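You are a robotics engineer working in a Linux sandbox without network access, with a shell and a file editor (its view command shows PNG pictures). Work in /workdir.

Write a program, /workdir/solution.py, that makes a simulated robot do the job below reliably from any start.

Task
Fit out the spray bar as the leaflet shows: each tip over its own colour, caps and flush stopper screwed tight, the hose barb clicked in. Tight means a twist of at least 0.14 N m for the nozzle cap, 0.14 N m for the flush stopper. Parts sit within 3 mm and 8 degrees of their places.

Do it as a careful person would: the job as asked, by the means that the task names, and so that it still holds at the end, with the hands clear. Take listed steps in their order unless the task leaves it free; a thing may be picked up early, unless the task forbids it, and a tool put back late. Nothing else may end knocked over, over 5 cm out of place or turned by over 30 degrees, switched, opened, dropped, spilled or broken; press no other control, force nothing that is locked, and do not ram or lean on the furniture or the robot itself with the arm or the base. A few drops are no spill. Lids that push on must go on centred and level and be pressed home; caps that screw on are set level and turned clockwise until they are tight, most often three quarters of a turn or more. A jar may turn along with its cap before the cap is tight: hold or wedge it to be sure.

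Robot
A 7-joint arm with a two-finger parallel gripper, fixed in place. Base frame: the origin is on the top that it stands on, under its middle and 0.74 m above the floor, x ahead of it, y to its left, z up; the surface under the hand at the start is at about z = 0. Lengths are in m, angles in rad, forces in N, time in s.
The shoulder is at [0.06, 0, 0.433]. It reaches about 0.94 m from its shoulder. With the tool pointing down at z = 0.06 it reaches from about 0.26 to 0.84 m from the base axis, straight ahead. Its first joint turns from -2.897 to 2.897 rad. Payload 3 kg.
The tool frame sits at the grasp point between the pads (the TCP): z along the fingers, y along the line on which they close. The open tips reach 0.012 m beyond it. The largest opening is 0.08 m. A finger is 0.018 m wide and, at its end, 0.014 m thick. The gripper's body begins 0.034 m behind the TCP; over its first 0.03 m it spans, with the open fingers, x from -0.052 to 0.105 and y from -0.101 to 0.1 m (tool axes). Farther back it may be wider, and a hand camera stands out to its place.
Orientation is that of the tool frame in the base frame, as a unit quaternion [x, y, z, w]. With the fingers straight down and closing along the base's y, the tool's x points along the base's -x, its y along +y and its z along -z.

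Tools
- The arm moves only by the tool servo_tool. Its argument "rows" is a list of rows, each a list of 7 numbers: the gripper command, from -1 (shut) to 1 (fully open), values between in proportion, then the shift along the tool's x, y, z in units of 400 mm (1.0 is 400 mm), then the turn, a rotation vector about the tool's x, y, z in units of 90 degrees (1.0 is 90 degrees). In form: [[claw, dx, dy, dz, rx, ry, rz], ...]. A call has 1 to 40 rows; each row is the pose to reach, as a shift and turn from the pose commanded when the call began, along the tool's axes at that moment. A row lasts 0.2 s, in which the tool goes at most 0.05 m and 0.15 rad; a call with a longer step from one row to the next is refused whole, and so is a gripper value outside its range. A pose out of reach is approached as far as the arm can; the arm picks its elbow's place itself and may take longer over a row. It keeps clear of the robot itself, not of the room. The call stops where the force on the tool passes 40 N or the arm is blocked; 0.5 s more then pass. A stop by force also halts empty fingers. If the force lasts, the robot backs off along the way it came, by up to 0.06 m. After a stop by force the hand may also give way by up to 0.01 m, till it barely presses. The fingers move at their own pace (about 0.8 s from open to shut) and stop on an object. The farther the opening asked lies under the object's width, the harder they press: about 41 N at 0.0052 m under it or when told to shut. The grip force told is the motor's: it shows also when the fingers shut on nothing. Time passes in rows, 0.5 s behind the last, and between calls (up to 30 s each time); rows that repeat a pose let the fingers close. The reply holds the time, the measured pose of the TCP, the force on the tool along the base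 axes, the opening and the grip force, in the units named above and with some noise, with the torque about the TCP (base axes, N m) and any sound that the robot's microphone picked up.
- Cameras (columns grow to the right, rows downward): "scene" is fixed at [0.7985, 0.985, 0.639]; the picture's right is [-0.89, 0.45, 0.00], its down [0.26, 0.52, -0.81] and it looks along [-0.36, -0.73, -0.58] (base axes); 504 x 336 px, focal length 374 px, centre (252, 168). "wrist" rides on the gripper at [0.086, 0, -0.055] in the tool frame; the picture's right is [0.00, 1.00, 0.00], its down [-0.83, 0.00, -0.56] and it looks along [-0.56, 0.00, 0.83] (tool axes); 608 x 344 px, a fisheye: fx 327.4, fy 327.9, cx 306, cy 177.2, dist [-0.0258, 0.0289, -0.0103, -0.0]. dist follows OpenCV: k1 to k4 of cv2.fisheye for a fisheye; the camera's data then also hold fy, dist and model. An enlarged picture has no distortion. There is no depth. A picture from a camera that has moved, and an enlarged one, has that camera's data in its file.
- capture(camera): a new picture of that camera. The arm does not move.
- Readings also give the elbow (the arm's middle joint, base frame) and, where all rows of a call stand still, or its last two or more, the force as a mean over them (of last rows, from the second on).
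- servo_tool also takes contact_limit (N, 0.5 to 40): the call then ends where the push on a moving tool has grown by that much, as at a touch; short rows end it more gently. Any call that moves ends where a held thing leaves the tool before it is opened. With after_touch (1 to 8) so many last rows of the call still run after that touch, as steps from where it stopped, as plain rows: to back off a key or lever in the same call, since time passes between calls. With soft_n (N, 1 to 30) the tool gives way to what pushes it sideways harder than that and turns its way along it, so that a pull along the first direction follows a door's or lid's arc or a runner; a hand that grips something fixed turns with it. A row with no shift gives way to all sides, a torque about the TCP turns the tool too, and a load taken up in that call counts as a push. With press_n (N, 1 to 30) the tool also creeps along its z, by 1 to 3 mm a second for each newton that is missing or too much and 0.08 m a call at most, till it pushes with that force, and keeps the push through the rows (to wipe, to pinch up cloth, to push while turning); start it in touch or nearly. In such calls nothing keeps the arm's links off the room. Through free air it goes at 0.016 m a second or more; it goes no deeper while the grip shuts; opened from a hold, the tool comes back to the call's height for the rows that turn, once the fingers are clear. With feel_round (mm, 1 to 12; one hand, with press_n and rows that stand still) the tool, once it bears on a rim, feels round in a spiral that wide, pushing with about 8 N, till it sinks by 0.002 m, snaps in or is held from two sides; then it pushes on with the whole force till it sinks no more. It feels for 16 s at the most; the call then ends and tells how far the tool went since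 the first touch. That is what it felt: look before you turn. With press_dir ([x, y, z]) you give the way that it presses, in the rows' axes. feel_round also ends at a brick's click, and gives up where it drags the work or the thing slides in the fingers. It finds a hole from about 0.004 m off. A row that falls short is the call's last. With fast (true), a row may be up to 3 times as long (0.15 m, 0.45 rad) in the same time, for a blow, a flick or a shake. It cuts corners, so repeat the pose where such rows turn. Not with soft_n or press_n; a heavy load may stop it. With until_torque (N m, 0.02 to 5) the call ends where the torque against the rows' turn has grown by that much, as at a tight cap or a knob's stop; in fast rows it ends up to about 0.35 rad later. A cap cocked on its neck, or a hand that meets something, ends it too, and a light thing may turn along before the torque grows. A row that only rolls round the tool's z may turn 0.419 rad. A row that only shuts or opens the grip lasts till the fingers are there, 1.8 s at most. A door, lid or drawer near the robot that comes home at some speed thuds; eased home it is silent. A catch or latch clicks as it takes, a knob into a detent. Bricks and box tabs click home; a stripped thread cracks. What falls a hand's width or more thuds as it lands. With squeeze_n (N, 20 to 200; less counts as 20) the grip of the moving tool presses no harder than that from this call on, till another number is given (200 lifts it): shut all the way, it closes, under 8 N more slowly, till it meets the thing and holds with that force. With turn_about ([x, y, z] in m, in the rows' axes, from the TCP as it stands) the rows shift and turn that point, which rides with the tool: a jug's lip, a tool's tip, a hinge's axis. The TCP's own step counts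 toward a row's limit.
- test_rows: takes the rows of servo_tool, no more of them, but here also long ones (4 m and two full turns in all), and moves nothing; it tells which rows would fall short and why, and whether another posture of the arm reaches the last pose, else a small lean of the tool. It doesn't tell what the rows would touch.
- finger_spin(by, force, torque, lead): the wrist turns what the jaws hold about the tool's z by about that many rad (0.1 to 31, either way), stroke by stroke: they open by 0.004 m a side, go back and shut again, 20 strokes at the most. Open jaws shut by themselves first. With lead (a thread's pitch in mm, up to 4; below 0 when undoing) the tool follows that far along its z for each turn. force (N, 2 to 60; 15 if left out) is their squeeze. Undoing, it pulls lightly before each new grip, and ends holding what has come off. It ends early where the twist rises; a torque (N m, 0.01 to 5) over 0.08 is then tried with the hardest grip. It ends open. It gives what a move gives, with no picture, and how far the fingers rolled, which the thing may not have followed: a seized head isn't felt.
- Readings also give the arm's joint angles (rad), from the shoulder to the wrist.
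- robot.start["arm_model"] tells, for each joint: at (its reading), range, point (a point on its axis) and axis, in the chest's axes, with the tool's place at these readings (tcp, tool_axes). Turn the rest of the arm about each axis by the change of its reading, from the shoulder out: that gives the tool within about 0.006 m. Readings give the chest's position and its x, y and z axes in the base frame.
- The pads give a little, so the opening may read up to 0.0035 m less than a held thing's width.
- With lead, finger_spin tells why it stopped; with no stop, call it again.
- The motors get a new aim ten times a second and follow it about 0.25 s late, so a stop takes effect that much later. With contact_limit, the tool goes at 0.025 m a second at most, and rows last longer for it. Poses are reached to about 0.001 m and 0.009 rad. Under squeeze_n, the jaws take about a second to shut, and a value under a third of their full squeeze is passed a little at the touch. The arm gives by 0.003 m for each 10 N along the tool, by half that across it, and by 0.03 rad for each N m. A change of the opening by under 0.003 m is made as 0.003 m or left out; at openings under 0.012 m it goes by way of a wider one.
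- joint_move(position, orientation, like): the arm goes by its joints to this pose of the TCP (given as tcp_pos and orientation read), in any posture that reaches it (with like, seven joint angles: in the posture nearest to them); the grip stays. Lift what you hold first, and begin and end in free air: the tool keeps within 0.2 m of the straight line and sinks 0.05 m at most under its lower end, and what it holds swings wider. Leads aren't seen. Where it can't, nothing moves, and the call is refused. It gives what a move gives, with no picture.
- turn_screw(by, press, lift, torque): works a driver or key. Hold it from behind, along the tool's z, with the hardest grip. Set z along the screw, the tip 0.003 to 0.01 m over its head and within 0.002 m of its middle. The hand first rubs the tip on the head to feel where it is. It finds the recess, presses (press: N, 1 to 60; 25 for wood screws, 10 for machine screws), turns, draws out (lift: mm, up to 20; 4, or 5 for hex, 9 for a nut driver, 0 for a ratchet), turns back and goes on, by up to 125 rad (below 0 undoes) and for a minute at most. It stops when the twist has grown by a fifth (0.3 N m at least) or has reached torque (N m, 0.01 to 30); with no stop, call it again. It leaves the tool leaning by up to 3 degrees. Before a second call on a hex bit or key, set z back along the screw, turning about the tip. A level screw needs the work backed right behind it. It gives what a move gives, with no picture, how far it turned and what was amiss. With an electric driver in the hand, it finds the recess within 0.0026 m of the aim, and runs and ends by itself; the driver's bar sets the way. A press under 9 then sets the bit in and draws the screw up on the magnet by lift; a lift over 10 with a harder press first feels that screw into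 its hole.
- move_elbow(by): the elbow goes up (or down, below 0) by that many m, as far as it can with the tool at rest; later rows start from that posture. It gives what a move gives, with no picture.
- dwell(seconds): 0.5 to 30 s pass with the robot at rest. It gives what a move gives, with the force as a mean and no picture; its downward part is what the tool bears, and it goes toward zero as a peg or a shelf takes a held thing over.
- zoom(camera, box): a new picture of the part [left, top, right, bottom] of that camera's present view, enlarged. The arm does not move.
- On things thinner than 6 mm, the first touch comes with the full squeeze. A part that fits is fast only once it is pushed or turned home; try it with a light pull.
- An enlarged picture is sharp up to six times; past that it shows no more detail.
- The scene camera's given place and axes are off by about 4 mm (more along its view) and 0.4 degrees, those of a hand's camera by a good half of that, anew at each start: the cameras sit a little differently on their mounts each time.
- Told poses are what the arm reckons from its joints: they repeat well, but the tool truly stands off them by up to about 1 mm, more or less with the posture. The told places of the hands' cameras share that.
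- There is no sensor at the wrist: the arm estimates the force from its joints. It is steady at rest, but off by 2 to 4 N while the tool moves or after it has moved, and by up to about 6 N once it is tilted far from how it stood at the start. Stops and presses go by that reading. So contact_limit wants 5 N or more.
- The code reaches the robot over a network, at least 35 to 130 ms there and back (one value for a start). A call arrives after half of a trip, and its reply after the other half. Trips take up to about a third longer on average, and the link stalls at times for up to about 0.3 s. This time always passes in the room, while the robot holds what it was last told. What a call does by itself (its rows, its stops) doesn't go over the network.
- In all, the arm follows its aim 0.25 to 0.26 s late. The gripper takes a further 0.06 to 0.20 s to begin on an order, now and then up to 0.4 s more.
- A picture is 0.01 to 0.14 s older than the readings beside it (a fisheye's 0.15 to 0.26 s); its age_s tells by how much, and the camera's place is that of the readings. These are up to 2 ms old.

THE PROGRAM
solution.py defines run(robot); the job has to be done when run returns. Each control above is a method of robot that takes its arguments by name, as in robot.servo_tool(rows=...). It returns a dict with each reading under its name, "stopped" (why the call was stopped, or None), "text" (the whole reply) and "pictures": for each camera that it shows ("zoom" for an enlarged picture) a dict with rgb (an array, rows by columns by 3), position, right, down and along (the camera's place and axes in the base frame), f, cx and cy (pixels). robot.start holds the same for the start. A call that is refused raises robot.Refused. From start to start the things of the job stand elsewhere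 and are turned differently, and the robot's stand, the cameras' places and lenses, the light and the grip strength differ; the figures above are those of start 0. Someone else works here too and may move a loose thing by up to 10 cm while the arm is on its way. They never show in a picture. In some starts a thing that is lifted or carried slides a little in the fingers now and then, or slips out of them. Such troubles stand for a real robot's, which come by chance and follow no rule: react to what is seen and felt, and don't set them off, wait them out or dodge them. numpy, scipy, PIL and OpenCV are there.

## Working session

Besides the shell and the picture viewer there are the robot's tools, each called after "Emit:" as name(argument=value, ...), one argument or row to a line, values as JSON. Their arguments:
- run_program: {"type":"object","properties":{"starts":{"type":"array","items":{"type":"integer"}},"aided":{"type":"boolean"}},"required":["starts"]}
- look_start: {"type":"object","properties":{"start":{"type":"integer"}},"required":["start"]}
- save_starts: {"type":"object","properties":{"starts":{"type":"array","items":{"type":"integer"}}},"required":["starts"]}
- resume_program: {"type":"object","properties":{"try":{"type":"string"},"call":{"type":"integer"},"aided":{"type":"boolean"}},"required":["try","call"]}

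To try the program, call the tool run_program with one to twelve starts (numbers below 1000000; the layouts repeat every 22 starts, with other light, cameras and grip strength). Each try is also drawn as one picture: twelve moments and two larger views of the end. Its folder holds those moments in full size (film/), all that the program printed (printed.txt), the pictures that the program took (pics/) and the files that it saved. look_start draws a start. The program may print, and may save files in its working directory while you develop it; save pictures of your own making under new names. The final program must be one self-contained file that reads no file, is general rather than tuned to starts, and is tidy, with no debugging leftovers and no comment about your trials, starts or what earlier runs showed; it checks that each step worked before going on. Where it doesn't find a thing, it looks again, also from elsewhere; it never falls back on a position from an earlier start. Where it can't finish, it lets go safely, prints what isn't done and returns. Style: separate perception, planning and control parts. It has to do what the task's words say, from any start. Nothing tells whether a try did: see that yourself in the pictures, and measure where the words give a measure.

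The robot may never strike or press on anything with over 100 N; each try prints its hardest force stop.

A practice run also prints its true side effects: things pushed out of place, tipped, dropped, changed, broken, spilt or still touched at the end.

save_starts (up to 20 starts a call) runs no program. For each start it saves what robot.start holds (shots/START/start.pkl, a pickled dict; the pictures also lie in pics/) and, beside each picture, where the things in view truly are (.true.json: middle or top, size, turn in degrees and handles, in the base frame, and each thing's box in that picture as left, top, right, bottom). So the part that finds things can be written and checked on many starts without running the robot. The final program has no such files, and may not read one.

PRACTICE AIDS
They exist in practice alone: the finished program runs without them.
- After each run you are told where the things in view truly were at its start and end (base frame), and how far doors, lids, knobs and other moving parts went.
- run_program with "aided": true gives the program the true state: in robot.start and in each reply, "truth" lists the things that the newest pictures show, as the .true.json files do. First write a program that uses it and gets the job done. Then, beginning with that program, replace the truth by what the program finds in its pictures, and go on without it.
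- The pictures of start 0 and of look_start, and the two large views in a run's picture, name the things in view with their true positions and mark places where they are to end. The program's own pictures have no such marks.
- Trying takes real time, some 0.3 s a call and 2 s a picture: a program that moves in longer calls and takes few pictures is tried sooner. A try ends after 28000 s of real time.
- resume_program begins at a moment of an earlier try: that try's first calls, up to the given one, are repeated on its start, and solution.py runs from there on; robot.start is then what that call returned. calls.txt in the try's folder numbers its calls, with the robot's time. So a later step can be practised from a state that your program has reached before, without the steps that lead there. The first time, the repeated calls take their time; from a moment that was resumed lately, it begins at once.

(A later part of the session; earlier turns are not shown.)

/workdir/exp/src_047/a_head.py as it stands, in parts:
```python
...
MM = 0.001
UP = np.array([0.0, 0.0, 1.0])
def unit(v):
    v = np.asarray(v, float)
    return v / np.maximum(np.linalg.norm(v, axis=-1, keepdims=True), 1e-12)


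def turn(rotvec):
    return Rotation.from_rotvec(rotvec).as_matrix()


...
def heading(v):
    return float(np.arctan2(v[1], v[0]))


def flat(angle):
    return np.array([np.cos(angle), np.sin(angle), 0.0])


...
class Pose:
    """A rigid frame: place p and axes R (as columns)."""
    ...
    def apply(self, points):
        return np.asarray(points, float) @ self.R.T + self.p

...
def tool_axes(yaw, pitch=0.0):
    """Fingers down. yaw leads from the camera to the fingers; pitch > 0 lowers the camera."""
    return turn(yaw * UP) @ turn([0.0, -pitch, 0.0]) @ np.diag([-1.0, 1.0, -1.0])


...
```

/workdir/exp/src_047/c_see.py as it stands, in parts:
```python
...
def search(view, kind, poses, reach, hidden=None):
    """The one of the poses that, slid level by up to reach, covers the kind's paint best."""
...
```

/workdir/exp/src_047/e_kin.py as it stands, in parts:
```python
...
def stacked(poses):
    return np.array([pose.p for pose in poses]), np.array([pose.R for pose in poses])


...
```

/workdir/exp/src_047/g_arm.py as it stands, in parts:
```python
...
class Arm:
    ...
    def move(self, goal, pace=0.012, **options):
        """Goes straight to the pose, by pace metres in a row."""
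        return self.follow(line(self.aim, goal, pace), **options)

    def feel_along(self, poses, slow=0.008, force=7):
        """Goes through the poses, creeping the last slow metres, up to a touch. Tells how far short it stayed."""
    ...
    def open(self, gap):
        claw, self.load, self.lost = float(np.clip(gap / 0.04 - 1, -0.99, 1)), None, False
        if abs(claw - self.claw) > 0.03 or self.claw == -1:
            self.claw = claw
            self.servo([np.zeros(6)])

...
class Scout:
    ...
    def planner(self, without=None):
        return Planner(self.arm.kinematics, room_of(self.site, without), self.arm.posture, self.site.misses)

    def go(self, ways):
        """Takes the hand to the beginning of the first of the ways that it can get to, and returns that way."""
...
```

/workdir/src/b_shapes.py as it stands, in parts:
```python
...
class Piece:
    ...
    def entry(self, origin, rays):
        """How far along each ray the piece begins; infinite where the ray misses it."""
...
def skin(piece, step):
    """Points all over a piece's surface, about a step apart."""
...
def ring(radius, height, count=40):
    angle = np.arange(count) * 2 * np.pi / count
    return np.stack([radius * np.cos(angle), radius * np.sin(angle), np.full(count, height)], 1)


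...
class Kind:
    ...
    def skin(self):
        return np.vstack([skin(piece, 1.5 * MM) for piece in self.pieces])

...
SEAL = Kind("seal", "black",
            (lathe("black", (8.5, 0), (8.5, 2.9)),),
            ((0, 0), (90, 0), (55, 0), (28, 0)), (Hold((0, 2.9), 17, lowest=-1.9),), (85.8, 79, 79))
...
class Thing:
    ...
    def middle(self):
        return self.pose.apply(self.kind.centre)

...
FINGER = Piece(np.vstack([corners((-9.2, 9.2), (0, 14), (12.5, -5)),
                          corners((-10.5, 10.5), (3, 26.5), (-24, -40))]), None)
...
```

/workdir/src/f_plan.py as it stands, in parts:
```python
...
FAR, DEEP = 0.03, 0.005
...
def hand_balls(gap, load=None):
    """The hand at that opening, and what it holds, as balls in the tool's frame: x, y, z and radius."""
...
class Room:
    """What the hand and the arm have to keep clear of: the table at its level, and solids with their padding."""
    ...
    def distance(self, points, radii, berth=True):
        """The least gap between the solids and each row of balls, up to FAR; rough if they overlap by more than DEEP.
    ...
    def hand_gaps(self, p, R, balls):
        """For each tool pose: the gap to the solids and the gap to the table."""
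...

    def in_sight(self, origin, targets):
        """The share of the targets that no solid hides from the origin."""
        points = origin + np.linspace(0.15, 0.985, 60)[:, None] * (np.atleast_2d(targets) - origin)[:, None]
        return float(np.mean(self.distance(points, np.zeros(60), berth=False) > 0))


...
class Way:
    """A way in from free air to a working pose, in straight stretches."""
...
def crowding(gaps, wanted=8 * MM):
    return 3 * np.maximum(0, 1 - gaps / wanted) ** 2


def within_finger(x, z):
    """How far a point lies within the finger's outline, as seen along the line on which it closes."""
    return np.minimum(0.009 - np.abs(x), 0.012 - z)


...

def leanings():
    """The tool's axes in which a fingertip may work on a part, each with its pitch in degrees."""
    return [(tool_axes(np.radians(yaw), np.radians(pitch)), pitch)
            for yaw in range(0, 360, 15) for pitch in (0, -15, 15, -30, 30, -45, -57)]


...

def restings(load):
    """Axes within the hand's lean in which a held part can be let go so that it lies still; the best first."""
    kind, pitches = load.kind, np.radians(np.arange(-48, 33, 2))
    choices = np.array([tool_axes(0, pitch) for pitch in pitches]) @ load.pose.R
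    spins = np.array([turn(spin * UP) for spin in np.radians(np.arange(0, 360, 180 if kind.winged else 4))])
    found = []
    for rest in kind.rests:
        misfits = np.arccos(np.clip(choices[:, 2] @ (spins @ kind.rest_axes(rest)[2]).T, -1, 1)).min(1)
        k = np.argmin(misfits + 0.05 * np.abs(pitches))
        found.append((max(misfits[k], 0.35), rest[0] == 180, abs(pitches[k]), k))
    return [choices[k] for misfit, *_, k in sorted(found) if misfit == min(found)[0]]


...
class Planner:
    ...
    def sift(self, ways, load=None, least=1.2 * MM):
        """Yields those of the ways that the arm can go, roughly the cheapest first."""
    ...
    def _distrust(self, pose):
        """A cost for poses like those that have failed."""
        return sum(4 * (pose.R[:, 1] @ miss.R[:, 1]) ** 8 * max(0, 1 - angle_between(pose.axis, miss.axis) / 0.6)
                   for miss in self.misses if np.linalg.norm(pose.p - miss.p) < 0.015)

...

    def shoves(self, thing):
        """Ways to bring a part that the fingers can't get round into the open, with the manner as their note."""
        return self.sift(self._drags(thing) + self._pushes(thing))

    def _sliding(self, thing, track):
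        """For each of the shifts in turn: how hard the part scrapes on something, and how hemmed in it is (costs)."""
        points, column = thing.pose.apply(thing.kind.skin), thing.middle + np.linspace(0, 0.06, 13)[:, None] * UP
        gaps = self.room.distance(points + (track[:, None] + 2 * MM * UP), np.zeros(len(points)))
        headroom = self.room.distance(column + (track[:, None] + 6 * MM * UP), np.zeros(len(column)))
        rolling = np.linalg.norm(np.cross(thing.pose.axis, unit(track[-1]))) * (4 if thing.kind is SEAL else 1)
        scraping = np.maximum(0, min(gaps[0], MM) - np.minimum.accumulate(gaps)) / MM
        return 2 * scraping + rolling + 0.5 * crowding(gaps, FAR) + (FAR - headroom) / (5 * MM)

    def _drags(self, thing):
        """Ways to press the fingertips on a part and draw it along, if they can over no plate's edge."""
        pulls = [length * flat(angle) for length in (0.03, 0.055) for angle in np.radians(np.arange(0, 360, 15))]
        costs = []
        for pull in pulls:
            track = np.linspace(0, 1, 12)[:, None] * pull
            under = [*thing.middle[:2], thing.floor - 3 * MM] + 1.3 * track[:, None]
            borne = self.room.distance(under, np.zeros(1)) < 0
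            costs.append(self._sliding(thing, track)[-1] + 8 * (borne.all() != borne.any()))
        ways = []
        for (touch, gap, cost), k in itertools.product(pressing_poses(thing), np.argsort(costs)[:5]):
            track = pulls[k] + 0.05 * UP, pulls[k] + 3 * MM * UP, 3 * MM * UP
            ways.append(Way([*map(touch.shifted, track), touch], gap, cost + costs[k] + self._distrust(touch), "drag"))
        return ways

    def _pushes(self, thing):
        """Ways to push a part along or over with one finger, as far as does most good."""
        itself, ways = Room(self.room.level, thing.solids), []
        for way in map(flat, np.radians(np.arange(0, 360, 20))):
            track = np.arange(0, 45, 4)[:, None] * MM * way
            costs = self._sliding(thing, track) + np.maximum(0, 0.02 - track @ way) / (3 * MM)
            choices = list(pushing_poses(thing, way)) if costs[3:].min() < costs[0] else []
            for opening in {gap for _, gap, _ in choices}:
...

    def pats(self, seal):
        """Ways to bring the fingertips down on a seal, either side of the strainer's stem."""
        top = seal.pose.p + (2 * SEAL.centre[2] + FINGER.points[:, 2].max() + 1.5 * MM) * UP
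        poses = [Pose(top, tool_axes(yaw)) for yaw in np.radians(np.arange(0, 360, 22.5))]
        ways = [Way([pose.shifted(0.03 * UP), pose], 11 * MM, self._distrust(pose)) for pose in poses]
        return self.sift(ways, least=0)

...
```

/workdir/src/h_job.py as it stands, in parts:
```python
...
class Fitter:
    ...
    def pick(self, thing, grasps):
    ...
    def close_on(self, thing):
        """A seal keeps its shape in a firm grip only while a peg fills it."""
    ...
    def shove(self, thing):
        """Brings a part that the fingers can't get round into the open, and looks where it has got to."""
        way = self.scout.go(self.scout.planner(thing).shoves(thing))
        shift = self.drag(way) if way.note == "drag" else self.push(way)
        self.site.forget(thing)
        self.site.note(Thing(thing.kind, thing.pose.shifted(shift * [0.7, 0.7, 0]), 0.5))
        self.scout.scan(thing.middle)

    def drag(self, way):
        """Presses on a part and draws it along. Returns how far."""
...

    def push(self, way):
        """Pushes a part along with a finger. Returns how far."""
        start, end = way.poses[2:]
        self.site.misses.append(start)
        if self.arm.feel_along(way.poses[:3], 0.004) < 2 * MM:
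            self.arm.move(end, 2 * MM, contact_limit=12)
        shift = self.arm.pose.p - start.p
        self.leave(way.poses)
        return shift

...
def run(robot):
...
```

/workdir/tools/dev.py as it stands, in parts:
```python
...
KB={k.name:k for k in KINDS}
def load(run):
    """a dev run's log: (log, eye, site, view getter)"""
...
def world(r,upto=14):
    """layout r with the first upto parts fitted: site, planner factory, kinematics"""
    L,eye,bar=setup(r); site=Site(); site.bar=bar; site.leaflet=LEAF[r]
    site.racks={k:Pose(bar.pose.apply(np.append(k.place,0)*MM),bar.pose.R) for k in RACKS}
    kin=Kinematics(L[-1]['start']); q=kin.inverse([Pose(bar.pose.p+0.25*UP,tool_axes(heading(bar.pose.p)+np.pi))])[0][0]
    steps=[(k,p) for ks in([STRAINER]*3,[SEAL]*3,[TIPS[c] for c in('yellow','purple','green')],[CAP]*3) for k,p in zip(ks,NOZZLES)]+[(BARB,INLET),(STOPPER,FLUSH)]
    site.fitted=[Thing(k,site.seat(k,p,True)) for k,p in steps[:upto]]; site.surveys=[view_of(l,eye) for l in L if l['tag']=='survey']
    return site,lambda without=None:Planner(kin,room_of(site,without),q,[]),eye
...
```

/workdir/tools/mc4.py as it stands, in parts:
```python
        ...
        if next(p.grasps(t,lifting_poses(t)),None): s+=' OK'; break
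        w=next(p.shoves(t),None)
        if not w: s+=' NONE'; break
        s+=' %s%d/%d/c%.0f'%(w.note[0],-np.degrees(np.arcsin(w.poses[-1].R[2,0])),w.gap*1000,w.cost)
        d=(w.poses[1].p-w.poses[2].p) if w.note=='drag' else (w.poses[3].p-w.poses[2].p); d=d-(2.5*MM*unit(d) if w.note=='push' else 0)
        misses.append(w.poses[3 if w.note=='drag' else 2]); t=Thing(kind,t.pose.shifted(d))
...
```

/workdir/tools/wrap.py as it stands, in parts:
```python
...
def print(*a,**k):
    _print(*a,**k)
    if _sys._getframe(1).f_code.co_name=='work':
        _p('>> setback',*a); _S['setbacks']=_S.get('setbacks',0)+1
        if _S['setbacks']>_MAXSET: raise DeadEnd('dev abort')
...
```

```bash
cd /workdir && export PYTHONPATH=$PYTHONPATH:. && cat > /tmp/prof.py <<'E'
exec(open('tools/dev.py').read())
import cProfile,pstats
C=pickle.load(open('/tmp/mc4_1.pkl','rb'))
def case(c):
    r,name,upto,p,R,a,x,y=c; site,pl,eye=world(r,upto); t=Thing(KB[name],Pose(p,R)); site.loose=[t]; return site,pl(t),t
cs=[case(C[k]) for k in (1,3)]
def f():
    for site,p,t in cs:
        t0=time.time(); b=next(p.shoves(t),None); print(t.kind.name,bool(b),time.time()-t0)
cProfile.run('f()','/tmp/p.out'); pstats.Stats('/tmp/p.out').sort_stats('cumtime').print_stats('src/',12)
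E
python3 /tmp/prof.py | cut -c1-140 | grep -v '^$'; OPENBLAS_NUM_THREADS=1 python3 /tmp/prof.py | head -2; python3 -c "
import numpy; numpy.show_config()" | grep -i -A3 '"blas"' | head -5
```

```text
seal True 17.94409704208374
green tip True 24.090923309326172
Sun Dec 27 04:41:17 2026    /tmp/p.out
         6868486 function calls (6868484 primitive calls) in 41.839 seconds
   Ordered by: cumulative time
   List reduced from 253 to 55 due to restriction <'src/'>
   List reduced from 55 to 12 due to restriction <12>
   ncalls  tottime  percall  cumtime  percall filename:lineno(function)
        2    0.005    0.003   40.859   20.430 src/f_plan.py:376(shoves)
        2    0.324    0.162   39.680   19.840 src/f_plan.py:404(_pushes)
     1130    3.426    0.003   33.710    0.030 src/f_plan.py:61(hand_gaps)
     3410   17.786    0.005   30.530    0.009 src/f_plan.py:42(distance)
   173643    2.026    0.000    6.409    0.000 src/f_plan.py:210(pushing_poses)
    12096    1.054    0.000    2.690    0.000 src/b_shapes.py:14(entry)
     3410    0.466    0.000    2.254    0.001 src/f_plan.py:21(bunched)
        2    0.210    0.105    1.174    0.587 src/f_plan.py:389(_drags)
        4    0.055    0.014    1.155    0.289 src/f_plan.py:254(sift)
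      132    0.016    0.000    0.414    0.003 src/f_plan.py:380(_sliding)
   119655    0.256    0.000    0.327    0.000 src/a_head.py:73(shifted)
     7562    0.109    0.000    0.267    0.000 src/f_plan.py:191(pressing_poses)
seal True 16.819682121276855
green tip True 22.481850385665894
    "blas": {
      "name": "scipy-openblas",
      "found": true,
      "version": "0.3.30",
numpy/__config__.py:155: UserWarning: Install `pyyaml` for better output
  warnings.warn("Install `pyyaml` for better output", stacklevel=1)
```

```bash
cd /workdir && export PYTHONPATH=$PYTHONPATH:. && python3 - <<'E'
from tools.ed import sub
sub('f_plan.py',
('def leanings():','def restings(load):'),
'''# How the hand may lean while one fingertip works on a part: pitch and roll (degrees), and the openings (mm).
LEANS = (*((pitch, 0, (0, 34, 78)) for pitch in (0, -15, 15, -30, 30, -42, -49, -57)),
         (0, 22, (0, 34, 78)), (0, 38, (78,)), (-30, 26, (78,)), (18, 30, (78,)))


def stances():
    """The tool's axes for each lean, the working finger's axes and lowest corners, the openings and a cost."""
    for yaw, (pitch, roll, gaps), side in itertools.product(range(0, 360, 15), LEANS, (1, -1)):
        R = tool_axes(np.radians(yaw), np.radians(pitch)) @ turn([np.radians(side * roll), 0, 0])
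        heights = FINGER.points @ (R[2] * [1, side, 1])
        sole = FINGER.points[heights < heights.min() + 0.1 * MM]
        yield R, R * [1, side, 1], sole, np.array(gaps) * MM, abs(pitch) / 25 + roll / 15


def pressing_poses(thing):
    """Tool poses in which a fingertip bears on a crest of the part, with the opening and a cost."""
    points = thing.pose.apply(thing.kind.skin)
    near = cKDTree(points[:, :2]).query_ball_point(points[:, :2], 3 * MM)
    crests, spots = points[points[:, 2] > np.array([points[k, 2].max() for k in near]) - 0.5 * MM], []
    for crest in crests[np.argsort(np.linalg.norm((crests - thing.middle)[:, :2], axis=1) - 3 * crests[:, 2])]:
        if all(np.linalg.norm((crest - spot)[:2]) > 6 * MM for spot in spots):
            spots.append(crest)
    for crest, (R, axes, sole, gaps, cost) in itertools.product(spots, stances()):
        cost += 250 * np.linalg.norm((crest - thing.middle)[:2]) + {4: 0, 2: 2, 1: 4}[len(sole)]
        touches = [sole.mean(0), *(0.65 * sole + 0.35 * sole.mean(0) if len(sole) > 1 else ())]
        for (k, touch), gap in itertools.product(enumerate(touches), gaps):
            yield Pose(crest - axes @ (touch + [0, gap / 2, 0]), R), gap, cost + (k > 0) + 12 * gap


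def pushing_poses(thing, way):
    """Tool poses in which a finger, going that way low down, is about to meet the part, with the opening and a cost."""
    points = thing.pose.apply(thing.kind.skin[::len(thing.kind.skin) // 300 + 1])
    low, side = thing.middle[2] + 2 * MM if thing.perched else thing.floor + 1.2 * MM, np.cross(UP, way)
    starts = thing.middle * [1, 1, 0] + low * UP - 0.06 * way + np.arange(-12, 13, 4)[:, None] * MM * side
    for R, axes, sole, gaps, cost in stances():
        runs = FINGER.entry((points - starts[:, None]) @ axes + sole.mean(0), -way @ axes)
        firsts = runs.min(1)
        levers = (runs <= firsts[:, None] + 0.7 * MM) @ (thing.middle - points)
        askew = np.arctan2(levers @ side, levers @ way)
        for k, gap in itertools.product(np.flatnonzero(np.isfinite(firsts) & (np.abs(askew) < 0.7)), gaps):
            place = starts[k] + (firsts[k] - 2.5 * MM) * way - axes @ (sole.mean(0) + [0, gap / 2, 0])
            yield Pose(place, R), gap, 1 + cost + 5 * askew[k] ** 2 + 12 * gap


''',
('    def shoves(self, thing):','    def _sliding('),
'''    def shoves(self, thing):
        """Yields ways to bring a part that the fingers can't get round into the open; their note tells the manner."""
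        plans = sorted([*self._drags(thing), *self._pushes(thing)], key=lambda plan: plan[0])
        for first in range(0, len(plans), 1000):
            ways = []
            for cost, manner, pose, gap, stroke in plans[first:first + 1000]:
                out = -0.035 * pose.axis
                shifts = ((stroke + 0.05 * UP, stroke + 3 * MM * UP, 3 * MM * UP, 0) if manner == "drag"
                          else (out + 0.05 * UP, out, 0, stroke))
                ways.append(Way([*map(pose.shifted, shifts)], gap, cost, manner))
            yield from self.sift(ways)

    def _roomy(self, thing, choices, margin):
        """Those of the poses, each with its opening and cost, that keep the hand off the room and the part."""
        choices, itself = list(choices), Room(self.room.level, thing.solids)
        for opening in {gap for _, gap, _ in choices}:
            group, balls = [choice for choice in choices if choice[1] == opening], hand_balls(opening)
            (p, R), left = stacked([pose for pose, _, _ in group]), np.arange(len(group))
            for room, some, least in ((self.room, balls[::12], 0), (self.room, balls, 1.3 * MM), (itself, balls, margin)):
                gaps, heights = room.hand_gaps(p[left], R[left], some)
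                left = left[(gaps > least) & (heights > 0)]
            yield from ((pose, gap, cost + self._distrust(pose)) for pose, gap, cost in (group[k] for k in left))

''',
('    def _drags(self, thing):','    def pats(self'),
'''    def _drags(self, thing):
        """Plans to press a fingertip on a part and draw it along, if it can over no plate's edge."""
        pulls = [length * flat(angle) for length in (0.03, 0.055) for angle in np.radians(np.arange(0, 360, 15))]
        costs = []
        for pull in pulls:
            track = np.linspace(0, 1, 12)[:, None] * pull
            under = [*thing.middle[:2], thing.floor - 3 * MM] + 1.3 * track[:, None]
            borne = self.room.distance(under, np.zeros(1)) < 0
            costs.append(self._sliding(thing, track)[-1] + 8 * (borne.all() != borne.any()))
        for pose, gap, cost in self._roomy(thing, pressing_poses(thing), -0.7 * MM):
            yield from ((cost + costs[k], "drag", pose, gap, pulls[k]) for k in np.argsort(costs)[:8])

    def _pushes(self, thing):
        """Plans to push a part along or over with one finger. Short strokes do little good."""
        for way in map(flat, np.radians(np.arange(0, 360, 20))):
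            track = np.arange(0, 45, 4)[:, None] * MM * way
            costs = self._sliding(thing, track) + np.maximum(0, 0.02 - track @ way) / (3 * MM)
            strokes = [k for k in (2, 3, 5, 7, 10) if costs[k] < costs[0]]
            for pose, gap, cost in self._roomy(thing, pushing_poses(thing, way) if strokes else (), 0.5 * MM):
                yield from ((cost + costs[k], "push", pose, gap, track[k]) for k in strokes)

''')
E
cat > /tmp/t.py <<'E'
exec(open('tools/dev.py').read())
for R,axes,sole,gaps,cost in list(stances())[:24]: print(np.round(sole.mean(0)*1000,1),len(sole),np.round(R[:,2],2),end=' | ')
E
python3 /tmp/t.py; echo; python3 /tmp/prof.py | cut -c1-140 | grep -v '^$'
```

```text
[ 0.   7.  12.5] 4 [ 0.  0. -1.] | [ 0.   7.  12.5] 4 [ 0.  0. -1.] | [-9.2  7.  12.5] 2 [-0.26  0.   -0.97] | [-9.2  7.  12.5] 2 [-0.26  0.   -0.97] | [ 9.2  7.  12.5] 2 [ 0.26  0.   -0.97] | [ 9.2  7.  12.5] 2 [ 0.26  0.   -0.97] | [-9.2  7.  12.5] 2 [-0.5   0.   -0.87] | [-9.2  7.  12.5] 2 [-0.5   0.   -0.87] | [ 9.2  7.  12.5] 2 [ 0.5   0.   -0.87] | [ 9.2  7.  12.5] 2 [ 0.5   0.   -0.87] | [-9.2  7.  12.5] 2 [-0.67  0.   -0.74] | [-9.2  7.  12.5] 2 [-0.67  0.   -0.74] | [-9.2  7.  12.5] 2 [-0.75  0.   -0.66] | [-9.2  7.  12.5] 2 [-0.75  0.   -0.66] | [-9.2  7.  12.5] 2 [-0.84  0.   -0.54] | [-9.2  7.  12.5] 2 [-0.84  0.   -0.54] | [ 0.  14.  12.5] 2 [ 0.   -0.37 -0.93] | [ 0.  14.  12.5] 2 [ 0.    0.37 -0.93] | [ 0.  14.  12.5] 2 [ 0.   -0.62 -0.79] | [ 0.  14.  12.5] 2 [ 0.    0.62 -0.79] | [-9.2 14.  12.5] 1 [-0.45 -0.44 -0.78] | [-9.2 14.  12.5] 1 [-0.45  0.44 -0.78] | [ 9.2 14.  12.5] 1 [ 0.27 -0.5  -0.82] | [ 9.2 14.  12.5] 1 [ 0.27  0.5  -0.82] | 
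seal True 9.205527067184448
green tip True 14.66894245147705
Sun Dec 27 04:44:33 2026    /tmp/p.out
         8032211 function calls (8032209 primitive calls) in 23.700 seconds
   Ordered by: cumulative time
   List reduced from 254 to 59 due to restriction <'src/'>
   List reduced from 59 to 12 due to restriction <12>
   ncalls  tottime  percall  cumtime  percall filename:lineno(function)
        4    0.012    0.003   23.864    5.966 src/f_plan.py:380(shoves)
     4248    0.265    0.000   22.806    0.005 src/f_plan.py:392(_roomy)
    17635    0.165    0.000   21.639    0.001 src/f_plan.py:424(_pushes)
      371    0.595    0.002   12.653    0.034 src/f_plan.py:61(hand_gaps)
     3022    7.847    0.003   12.348    0.004 src/f_plan.py:42(distance)
   247618    2.315    0.000    9.735    0.000 src/f_plan.py:214(pushing_poses)
    20736    1.784    0.000    4.523    0.000 src/b_shapes.py:14(entry)
     2546    0.014    0.000    1.799    0.001 src/f_plan.py:412(_drags)
    21926    0.323    0.000    0.983    0.000 src/f_plan.py:190(stances)
     3022    0.168    0.000    0.699    0.000 src/f_plan.py:21(bunched)
    21888    0.111    0.000    0.499    0.000 src/a_head.py:101(tool_axes)
    65664    0.420    0.000    0.420    0.000 src/a_head.py:31(turn)
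```

```bash
cd /workdir && export PYTHONPATH=$PYTHONPATH:. OPENBLAS_NUM_THREADS=1 && sed -i "s|s+=' %s%d/%d/c%.0f'%(w.note\[0\],-np.degrees(np.arcsin(w.poses\[-1\].R\[2,0\])),w.gap\*1000,w.cost)|s+=' %s%d,%d/%d/c%.0f'%(w.note[0],-np.degrees(np.arcsin(w.poses[-1].R[2,0])),np.degrees(np.arcsin(w.poses[-1].R[2,1])),w.gap*1000,w.cost)|" tools/mc4.py && (timeout 500 python3 tools/mc4.py 1 12 > /tmp/mc1.txt 2>&1 &) ; timeout 500 python3 tools/mc4.py 2 12 > /tmp/mc2.txt 2>&1; sleep 2; cat /tmp/mc1.txt /tmp/mc2.txt | grep -v '^[a-z ]* [01]  ([-0-9,]*) OK'; cat /tmp/mc1.txt /tmp/mc2.txt | wc -l
```

```text
seal 0  (16,-13) p-42,0/34/c21 (17,-4) NONE 14s
seal 1  (201,36) d0,0/0/c1 (172,44) OK 10s
green 1  (47,33) d0,0/0/c2 (47,63) OK 15s
green 0  (4,20) NONE 12s
strai 1  (-50,18) d0,38/78/c11 (-35,71) OK 14s
seal 0  (18,-24) p-29,0/0/c10 (-16,-37) OK 11s
seal 1  (-155,-9) p29,0/34/c22 (-156,-4) NONE 14s
green 1  (-163,-23) d0,0/78/c6 (-136,-71) OK 13s
green 0  (79,0) NONE 12s
cap 0  (-49,-9) d0,0/34/c8 (-42,-38) OK 24s
flush 0  (194,3) p-29,0/34/c16 (187,9) d0,0/78/c10 (195,38) OK 35s
strai 1  (4,-28) p-29,0/0/c4 (38,-44) OK 11s
seal 0  (15,-3) NONE 7s
seal 1  (-160,-11) p0,-38/78/c23 (-155,-9) NONE 13s
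hose  0  (195,11) d0,0/0/c7 (209,64) OK 24s
seal 1  (53,-24) d0,0/0/c3 (68,-50) OK 8s
green 0  (-49,14) p-49,0/78/c14 (-67,12) p-49,0/0/c19 (-64,3) NONE 30s
strai 1  (60,4) p-49,0/0/c18 (65,2) p-49,0/0/c18 (74,5) p0,-38/78/c24 (78,1) NONE 34s
seal 1  (174,-27) d0,0/0/c3 (195,-48) OK 7s
green 1  (-89,37) p-49,0/0/c5 (-51,40) OK 15s
hose  0  (162,18) d29,0/78/c10 (201,57) OK 12s
seal 1  (-180,-32) d0,0/0/c1 (-195,-85) OK 11s
green 1  (-48,0) p0,-38/78/c17 (-51,-8) p-42,0/78/c14 (-68,-7) p29,0/0/c17 (-72,1) NONE 44s
flush 0  (5,23) p-29,0/78/c18 (0,21) p-42,0/78/c20 (5,23) p-49,0/34/c20 (0,21) p-42,0/78/c24 (5,23) p-49,0/78/c21 55s
strai 1  (-171,8) p14,0/34/c18 (-166,6) p0,-38/78/c19 (-156,6) p0,-38/78/c22 (-155,0) NONE 31s
seal 0  (-32,10) d0,38/78/c14 (-32,65) OK 8s
seal 1  (115,-14) p-29,0/0/c20 (115,-9) NONE 11s
green 1  (60,-7) p-42,0/0/c15 (48,4) p0,38/78/c17 (45,-4) p-42,0/0/c16 (48,4) p0,-38/78/c18 (45,-4) p-42,0/78/c16 59s
flush 0  (-56,1) p-49,0/0/c17 (-55,-3) p-42,0/0/c17 (-50,4) p-29,0/78/c19 (-52,-4) p-42,0/0/c18 (-56,3) p-29,0/78/c20 68s
seal 0  (-18,13) d-49,0/34/c13 (-18,68) OK 8s
seal 1  (-22,24) d0,-38/78/c9 (-48,39) OK 8s
green 1  (24,17) p-42,0/0/c16 (25,7) p-49,0/34/c20 (26,2) NONE 28s
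hose  0  (99,30) d0,0/34/c8 (85,83) OK 14s
seal 0  (97,-18) NONE 9s
seal 1  (205,37) d0,0/0/c1 (244,75) OK 12s
green 0  (184,9) p0,-38/78/c9 (222,6) OK 12s
cap 0  (-63,27) d0,0/0/c6 (-77,80) OK 15s
hose  0  (-5,36) p-42,0/34/c5 (-42,39) OK 20s
flush 0  (-55,31) d0,0/78/c4 (-55,86) OK 18s
strai 1  (155,-7) p0,-38/78/c22 (155,-1) NONE 14s
seal 0  (-149,-15) d0,38/78/c14 (-177,-63) OK 6s
seal 1  (-79,29) p0,38/78/c17 (-104,32) d-49,0/34/c12 (-90,85) OK 18s
cap 0  (208,5) d0,0/0/c4 (194,58) OK 74s
seal 0  (97,-17) NONE 10s
seal 1  (-175,5) p0,38/78/c26 (-178,1) NONE 15s
83
```

```bash
cd /workdir && export PYTHONPATH=$PYTHONPATH:. OPENBLAS_NUM_THREADS=1 && python3 - <<'E'
from tools.ed import sub
sub('f_plan.py',
'''def stances():
''','''def stances(yaws):
''',
'''itertools.product(range(0, 360, 15), LEANS, (1, -1)):
        R = tool_axes(np.radians(yaw), np.radians(pitch)) @''','''itertools.product(yaws, LEANS, (1, -1)):
        R = tool_axes(yaw, np.radians(pitch)) @''',
'def pressing_poses(thing):','def pressing_poses(thing, yaws):',
'itertools.product(spots, stances())','itertools.product(spots, stances(yaws))',
'def pushing_poses(thing, way):','def pushing_poses(thing, way, yaws):',
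'for R, axes, sole, gaps, cost in stances():','for R, axes, sole, gaps, cost in stances(yaws):',
'''def restings(load):
''','''def nipping_poses(thing, yaw):
    """Tool poses in which the pads, low down, close on whatever bit of the part they reach; with opening and cost."""
    points = thing.pose.apply(thing.kind.skin)
    for pitch, ahead in itertools.product((0, -30, -42, -49, 30), np.arange(-36, 6, 1.5) * MM):
        R = tool_axes(yaw, np.radians(pitch))
        finger = FINGER.points @ R.T
        place = thing.middle + ahead * flat(yaw) + (thing.floor + MM - finger[:, 2].min() - thing.middle[2]) * UP
        x, y, z = ((points - place) @ R).T
        bite, passed = within_finger(x, z).max(), y[(points - place) @ flat(yaw) < (finger @ flat(yaw)).max() + MM]
        if bite > MM:
            yield (Pose(place + R[:, 1] * (passed.min() + passed.max()) / 2, R),
                   np.ceil(np.ptp(passed) / (4 * MM) + 1.2) * 4 * MM, 1 + abs(pitch) / 25 + max(0, 8 - bite / MM))


def restings(load):
''',
('    def shoves(self, thing):','    def _roomy('),
'''    def shoves(self, thing, facing):
        """Yields ways to bring a part that the fingers can't get round into the open; their note tells the manner.

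        The hand comes square to the facing, or at even steps from it.
        """
        yaws = facing + np.radians(np.arange(0, 360, 15))
        plans = sorted([*self._drags(thing, yaws), *self._nips(thing, yaws), *self._pushes(thing, yaws)],
                       key=lambda plan: plan[0])
        for first in range(0, len(plans), 1000):
            ways = []
            for cost, manner, pose, gap, stroke in plans[first:first + 1000]:
                shifts = {"drag": (stroke + 0.05 * UP, stroke + 3 * MM * UP, 3 * MM * UP, 0),
                          "nip": (stroke + 0.05 * UP, stroke, 0),
                          "push": (0.05 * UP - 0.035 * pose.axis, -0.035 * pose.axis, 0, stroke)}[manner]
                ways.append(Way([*map(pose.shifted, shifts)], gap, cost, manner))
            yield from self.sift(ways)

''',
('    def _sliding(self','    def pats(self'),
'''    def _sliding(self, thing, stroke):
        """A cost for sliding the part so far: for scraping on the way, and for being hemmed in at the end."""
        points, track = thing.pose.apply(thing.kind.skin), np.linspace(0, 1, 9)[:, None, None] * stroke
        gaps = self.room.distance(points + track + 2 * MM * UP, np.zeros(len(points)))
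        before, after = (self.room.hemming(thing.middle + shift) for shift in (0, stroke))
        return (2 * max(0, min(gaps[0], MM) - gaps.min()) / MM + 0.5 * crowding(gaps[-1], FAR)
                + after + 2 * max(0, after - before))

    def _drags(self, thing, yaws):
        """Plans to press a fingertip on a part and draw it along, if it can over no plate's edge."""
        pulls = [length * flat(yaw) for length in (0.03, 0.055) for yaw in yaws]
        costs = []
        for pull in pulls:
            under = [*thing.middle[:2], thing.floor - 3 * MM] + np.linspace(0, 1.3, 12)[:, None, None] * pull
            borne = self.room.distance(under, np.zeros(1)) < 0
            costs.append(self._sliding(thing, pull) + rolling(thing, pull) + 8 * (borne.all() != borne.any()))
        for pose, gap, cost in self._roomy(thing, pressing_poses(thing, yaws), -0.7 * MM):
            yield from ((cost + costs[k], "drag", pose, gap, pulls[k]) for k in np.argsort(costs)[:8])

    def _nips(self, thing, yaws):
        """Plans to catch a bit of the part between the pads and draw it straight back."""
        for yaw in () if thing.kind is SEAL and not thing.standing else yaws:
            pulls = [(pull, self._sliding(thing, pull)) for pull in (-0.03 * flat(yaw), -0.055 * flat(yaw))]
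            for pose, gap, cost in self._roomy(thing, nipping_poses(thing, yaw), 0.5 * MM):
                yield from ((cost + more, "nip", pose, gap, pull) for pull, more in pulls if gap <= 0.08)

    def _pushes(self, thing, yaws):
        """Plans to push a part along or over with one finger. Short strokes do little good."""
        for way in map(flat, yaws):
            strokes = [(length * MM * way, self._sliding(thing, length * MM * way) + max(0, 20 - length) / 3)
                       for length in (7, 11, 18, 28, 40)]
            strokes = [(stroke, cost + rolling(thing, way)) for stroke, cost in strokes if cost < 18]
            for pose, gap, cost in self._roomy(thing, pushing_poses(thing, way, yaws) if strokes else (), 0.5 * MM):
                yield from ((cost + more, "push", pose, gap, stroke) for stroke, more in strokes)

''',
'''    def in_sight(self''','''    def hemming(self, place):
        """How hard it is to get at a place, steeply or aslant from the best side: 0 in the open, 6 under the bar."""
        ways = np.vstack([ring(np.cos(slope), np.sin(slope), 16) for slope in np.radians((40, 65, 90))])
        gaps = self.distance(place + ways[:, None] * np.linspace(0.008, 0.08, 12)[:, None], np.zeros(12), berth=False)
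        return (FAR - gaps.reshape(3, -1).max(1).mean()) / (5 * MM)

    def in_sight(self''',
'''def within_finger(x, z):''','''def rolling(thing, way):
    """A cost for moving a part in a way in which it may roll off; a seal on edge is to topple instead."""
    return np.linalg.norm(np.cross(thing.pose.axis, unit(way))) * (4 if thing.kind is SEAL else 1) * (not thing.standing)


def within_finger(x, z):''')
sub('h_job.py',
'''        way = self.scout.go(self.scout.planner(thing).shoves(thing))
        shift = self.drag(way) if way.note == "drag" else self.push(way)
''','''        way = self.scout.go(self.scout.planner(thing).shoves(thing, heading(self.site.bar.pose.R[:, 0])))
        shift = self.drag(way) if way.note == "drag" else self.push(way) if way.note == "push" else self.nip(thing, way)
''',
'''    def push(self, way):''','''    def nip(self, thing, way):
        """Catches a bit of a part between the pads and draws it along. Returns how far."""
        over, end, start = way.poses
        self.site.misses.append(start)
        self.arm.feel_along(way.poses)
        self.close_on(thing)
        caught = self.arm.gap > MM
        self.arm.move(end, 3 * MM, contact_limit=18)
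        self.arm.open(way.gap)
        self.arm.move(end)
        self.arm.move(over)
        return caught * (end.p - start.p)

    def push(self, way):''')
E
sed -i "s|w=next(p.shoves(t),None)|w=next(p.shoves(t,heading(site.bar.pose.R[:,0])),None)|; s|if w.note=='drag' else (w.poses\[3\]|if w.note!='push' else (w.poses[3]|" tools/mc4.py && (timeout 540 python3 tools/mc4.py 1 12 > /tmp/mc1.txt 2>&1 &) ; timeout 540 python3 tools/mc4.py 2 12 > /tmp/mc2.txt 2>&1; sleep 2; cat /tmp/mc1.txt /tmp/mc2.txt | grep -v '^[a-z ]* [01]  ([-0-9,]*) OK' | grep -v '^[a-z ]* [01]  ([-0-9,]*) d[^ ]* [^ ]* OK' | cut -c1-150; cat /tmp/mc1.txt /tmp/mc2.txt | wc -l
```

```text
seal 0  (16,-13) p-42,0/34/c16 (18,-5) NONE 20s
green 0  (4,20) NONE 16s
seal 0  (18,-24) p-29,0/0/c4 (-14,-43) OK 15s
seal 1  (-155,-9) p29,0/0/c21 (-153,-6) NONE 21s
green 0  (79,0) NONE 16s
cap 0  (-49,-9) n29,0/40/c6 (-49,-39) OK 34s
flush 0  (194,3) n29,0/40/c7 (220,18) OK 34s
strai 1  (4,-28) n29,0/32/c4 (4,-58) OK 19s
seal 0  (15,-3) NONE 11s
seal 1  (-160,-11) p0,38/78/c20 (-151,-11) p0,38/78/c19 (-155,-7) NONE 32s
hose  0  (195,11) n29,0/32/c3 (209,64) OK 37s
green 0  (-49,14) p-49,0/78/c13 (-65,14) p-42,0/0/c17 (-65,9) p-29,0/78/c19 (-66,5) NONE 67s
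strai 1  (60,4) p0,38/78/c17 (64,-2) p-42,0/0/c15 (71,1) p0,-38/78/c21 (75,0) p18,-28/78/c24 (77,-3) NONE 77s
strai 1  (-171,8) n29,0/28/c9 (-185,61) OK 14s
seal 1  (115,-14) p-29,0/0/c20 (114,-10) NONE 19s
green 1  (60,-7) p-42,0/0/c12 (56,7) p29,0/0/c17 (54,0) p-42,0/0/c15 (58,6) p0,-38/78/c17 (56,-1) p-42,0/78/c15 80s
flush 0  (-56,1) p29,0/0/c15 (-58,-6) p-42,0/0/c17 (-56,1) p-48,0/78/c17 (-60,-5) p-42,0/0/c18 (-64,1) p-48,0/0/c18 109s
green 1  (24,17) p-29,0/0/c17 (24,12) p-29,0/34/c19 (23,8) p-49,0/34/c21 (23,0) p-42,0/0/c16 (23,4) p-49,0/0/c24 84s
hose  0  (99,30) n29,0/32/c4 (99,85) OK 26s
seal 0  (97,-18) NONE 14s
green 0  (184,9) n29,0/24/c8 (198,62) OK 19s
hose  0  (-5,36) n29,0/40/c3 (-5,91) OK 31s
57
```

```bash
cd /workdir && export PYTHONPATH=$PYTHONPATH:. OPENBLAS_NUM_THREADS=1 && cat > /tmp/sl.py <<'E'
import glob,re,pickle,numpy as np
for r in sorted(glob.glob('runs/0[2-4]*_start*')):
    if r[5:8] in('039','040','043','044','045'): continue
    try: L=open(r+'/trace.txt',errors='ignore').read().split('\n'); G=pickle.load(open(r+'/log.pkl','rb'))
    except Exception: continue
    bp,bR=G['bar']; pick=None; seen=False
    for i,l in enumerate(L):
        if l.startswith('>> pick'): pick=(l[9:22],np.array([*map(float,re.search(r'\[([^\]]+)\]',l)[1].split())])); seen=False; stage='pick'; t0=None
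        if l.startswith('>> ') and pick: stage=l.split()[1]
        if 'squeeze' in l and pick and t0 is None: t0=float(re.search(r' t(\d+)',l)[1])
        if 'left the tool' in l and l.lstrip().startswith('#') and pick and not seen and stage in('pick','put'):
            m=re.search(r' t(\d+) \[([^\]]+)\]',l); P=np.array([*map(float,m[2].split())]); seen=True
            print(r[5:],pick[0],stage,'dt %.0f'%(float(m[1])-(t0 or 0)),'from origin %.0f'%np.linalg.norm((P-pick[1])[:2]),'bar',np.round((P-bp*1000)@bR))
E
python3 /tmp/sl.py
```

```text
023_start91 cap [ 388.2 - put dt 5 from origin 270 bar [-96. -10. 133.]
024_start105 hose barb [47 put dt 6 from origin 9 bar [183. 178. 185.]
025_start112 seal [ 770.4  pick dt 2 from origin 0 bar [320.  20.  87.]
027_start128 strainer [627 put dt 4 from origin 127 bar [112.  69. 123.]
034_start147 flush stopper pick dt 1 from origin 8 bar [ 92. 148.  65.]
041_start180 cap [449.3 -1 put dt 4 from origin 122 bar [-25. -76.  98.]
041_start183 purple tip [  put dt 7 from origin 363 bar [ -75. -121.  174.]
041_start183 green tip [ 3 pick dt 3 from origin 20 bar [-33. -50.  81.]
041_start185 strainer [ 59 pick dt 1 from origin 1 bar [144. -77.  80.]
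042_start187 seal [720.2 - pick dt 1 from origin 1 bar [270.  19.  87.]
042_start188 purple tip [- put dt 9 from origin 369 bar [-42. -99. 134.]
042_start189 cap [ 208.3 - pick dt 2 from origin 1 bar [-193.  -81.   79.]
042_start194 cap [ 231.4 - put dt 4 from origin 212 bar [-81. -92. 113.]
046_start210 strainer [ 47 pick dt 1 from origin 4 bar [314. -23.  86.]
046_start210 purple tip [- put dt 12 from origin 430 bar [ 16. -83. 195.]
046_start210 hose barb [ 2 pick dt 2 from origin 16 bar [ 14. -51.  76.]
046_start210 flush stopper put dt 5 from origin 90 bar [-50.  54. 319.]
```

```bash
cd /workdir && wc -l src/*.py && cat tools/build.sh && ls runs | tail -5
```

```text
   107 src/a_head.py
   257 src/b_shapes.py
   274 src/c_see.py
   430 src/d_find.py
   106 src/e_kin.py
   591 src/f_plan.py
   298 src/g_arm.py
   376 src/h_job.py
    65 src/kin.py
  2504 total
#!/bin/sh
# build.sh [dev [extra.py]] : writes solution.py
cd /workdir
if [ "$1" = dev ]; then cat src/[a-z]_*.py tools/wrap.py $2 > solution.py; else cat src/[a-z]_*.py > solution.py; fi
python3 -c "exec(compile(open('solution.py').read().replace(\"open('trace.txt','w')\",'None'),'solution.py','exec'))"
048_start237
048_start238
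048_start239
048_start240
048_start241
```

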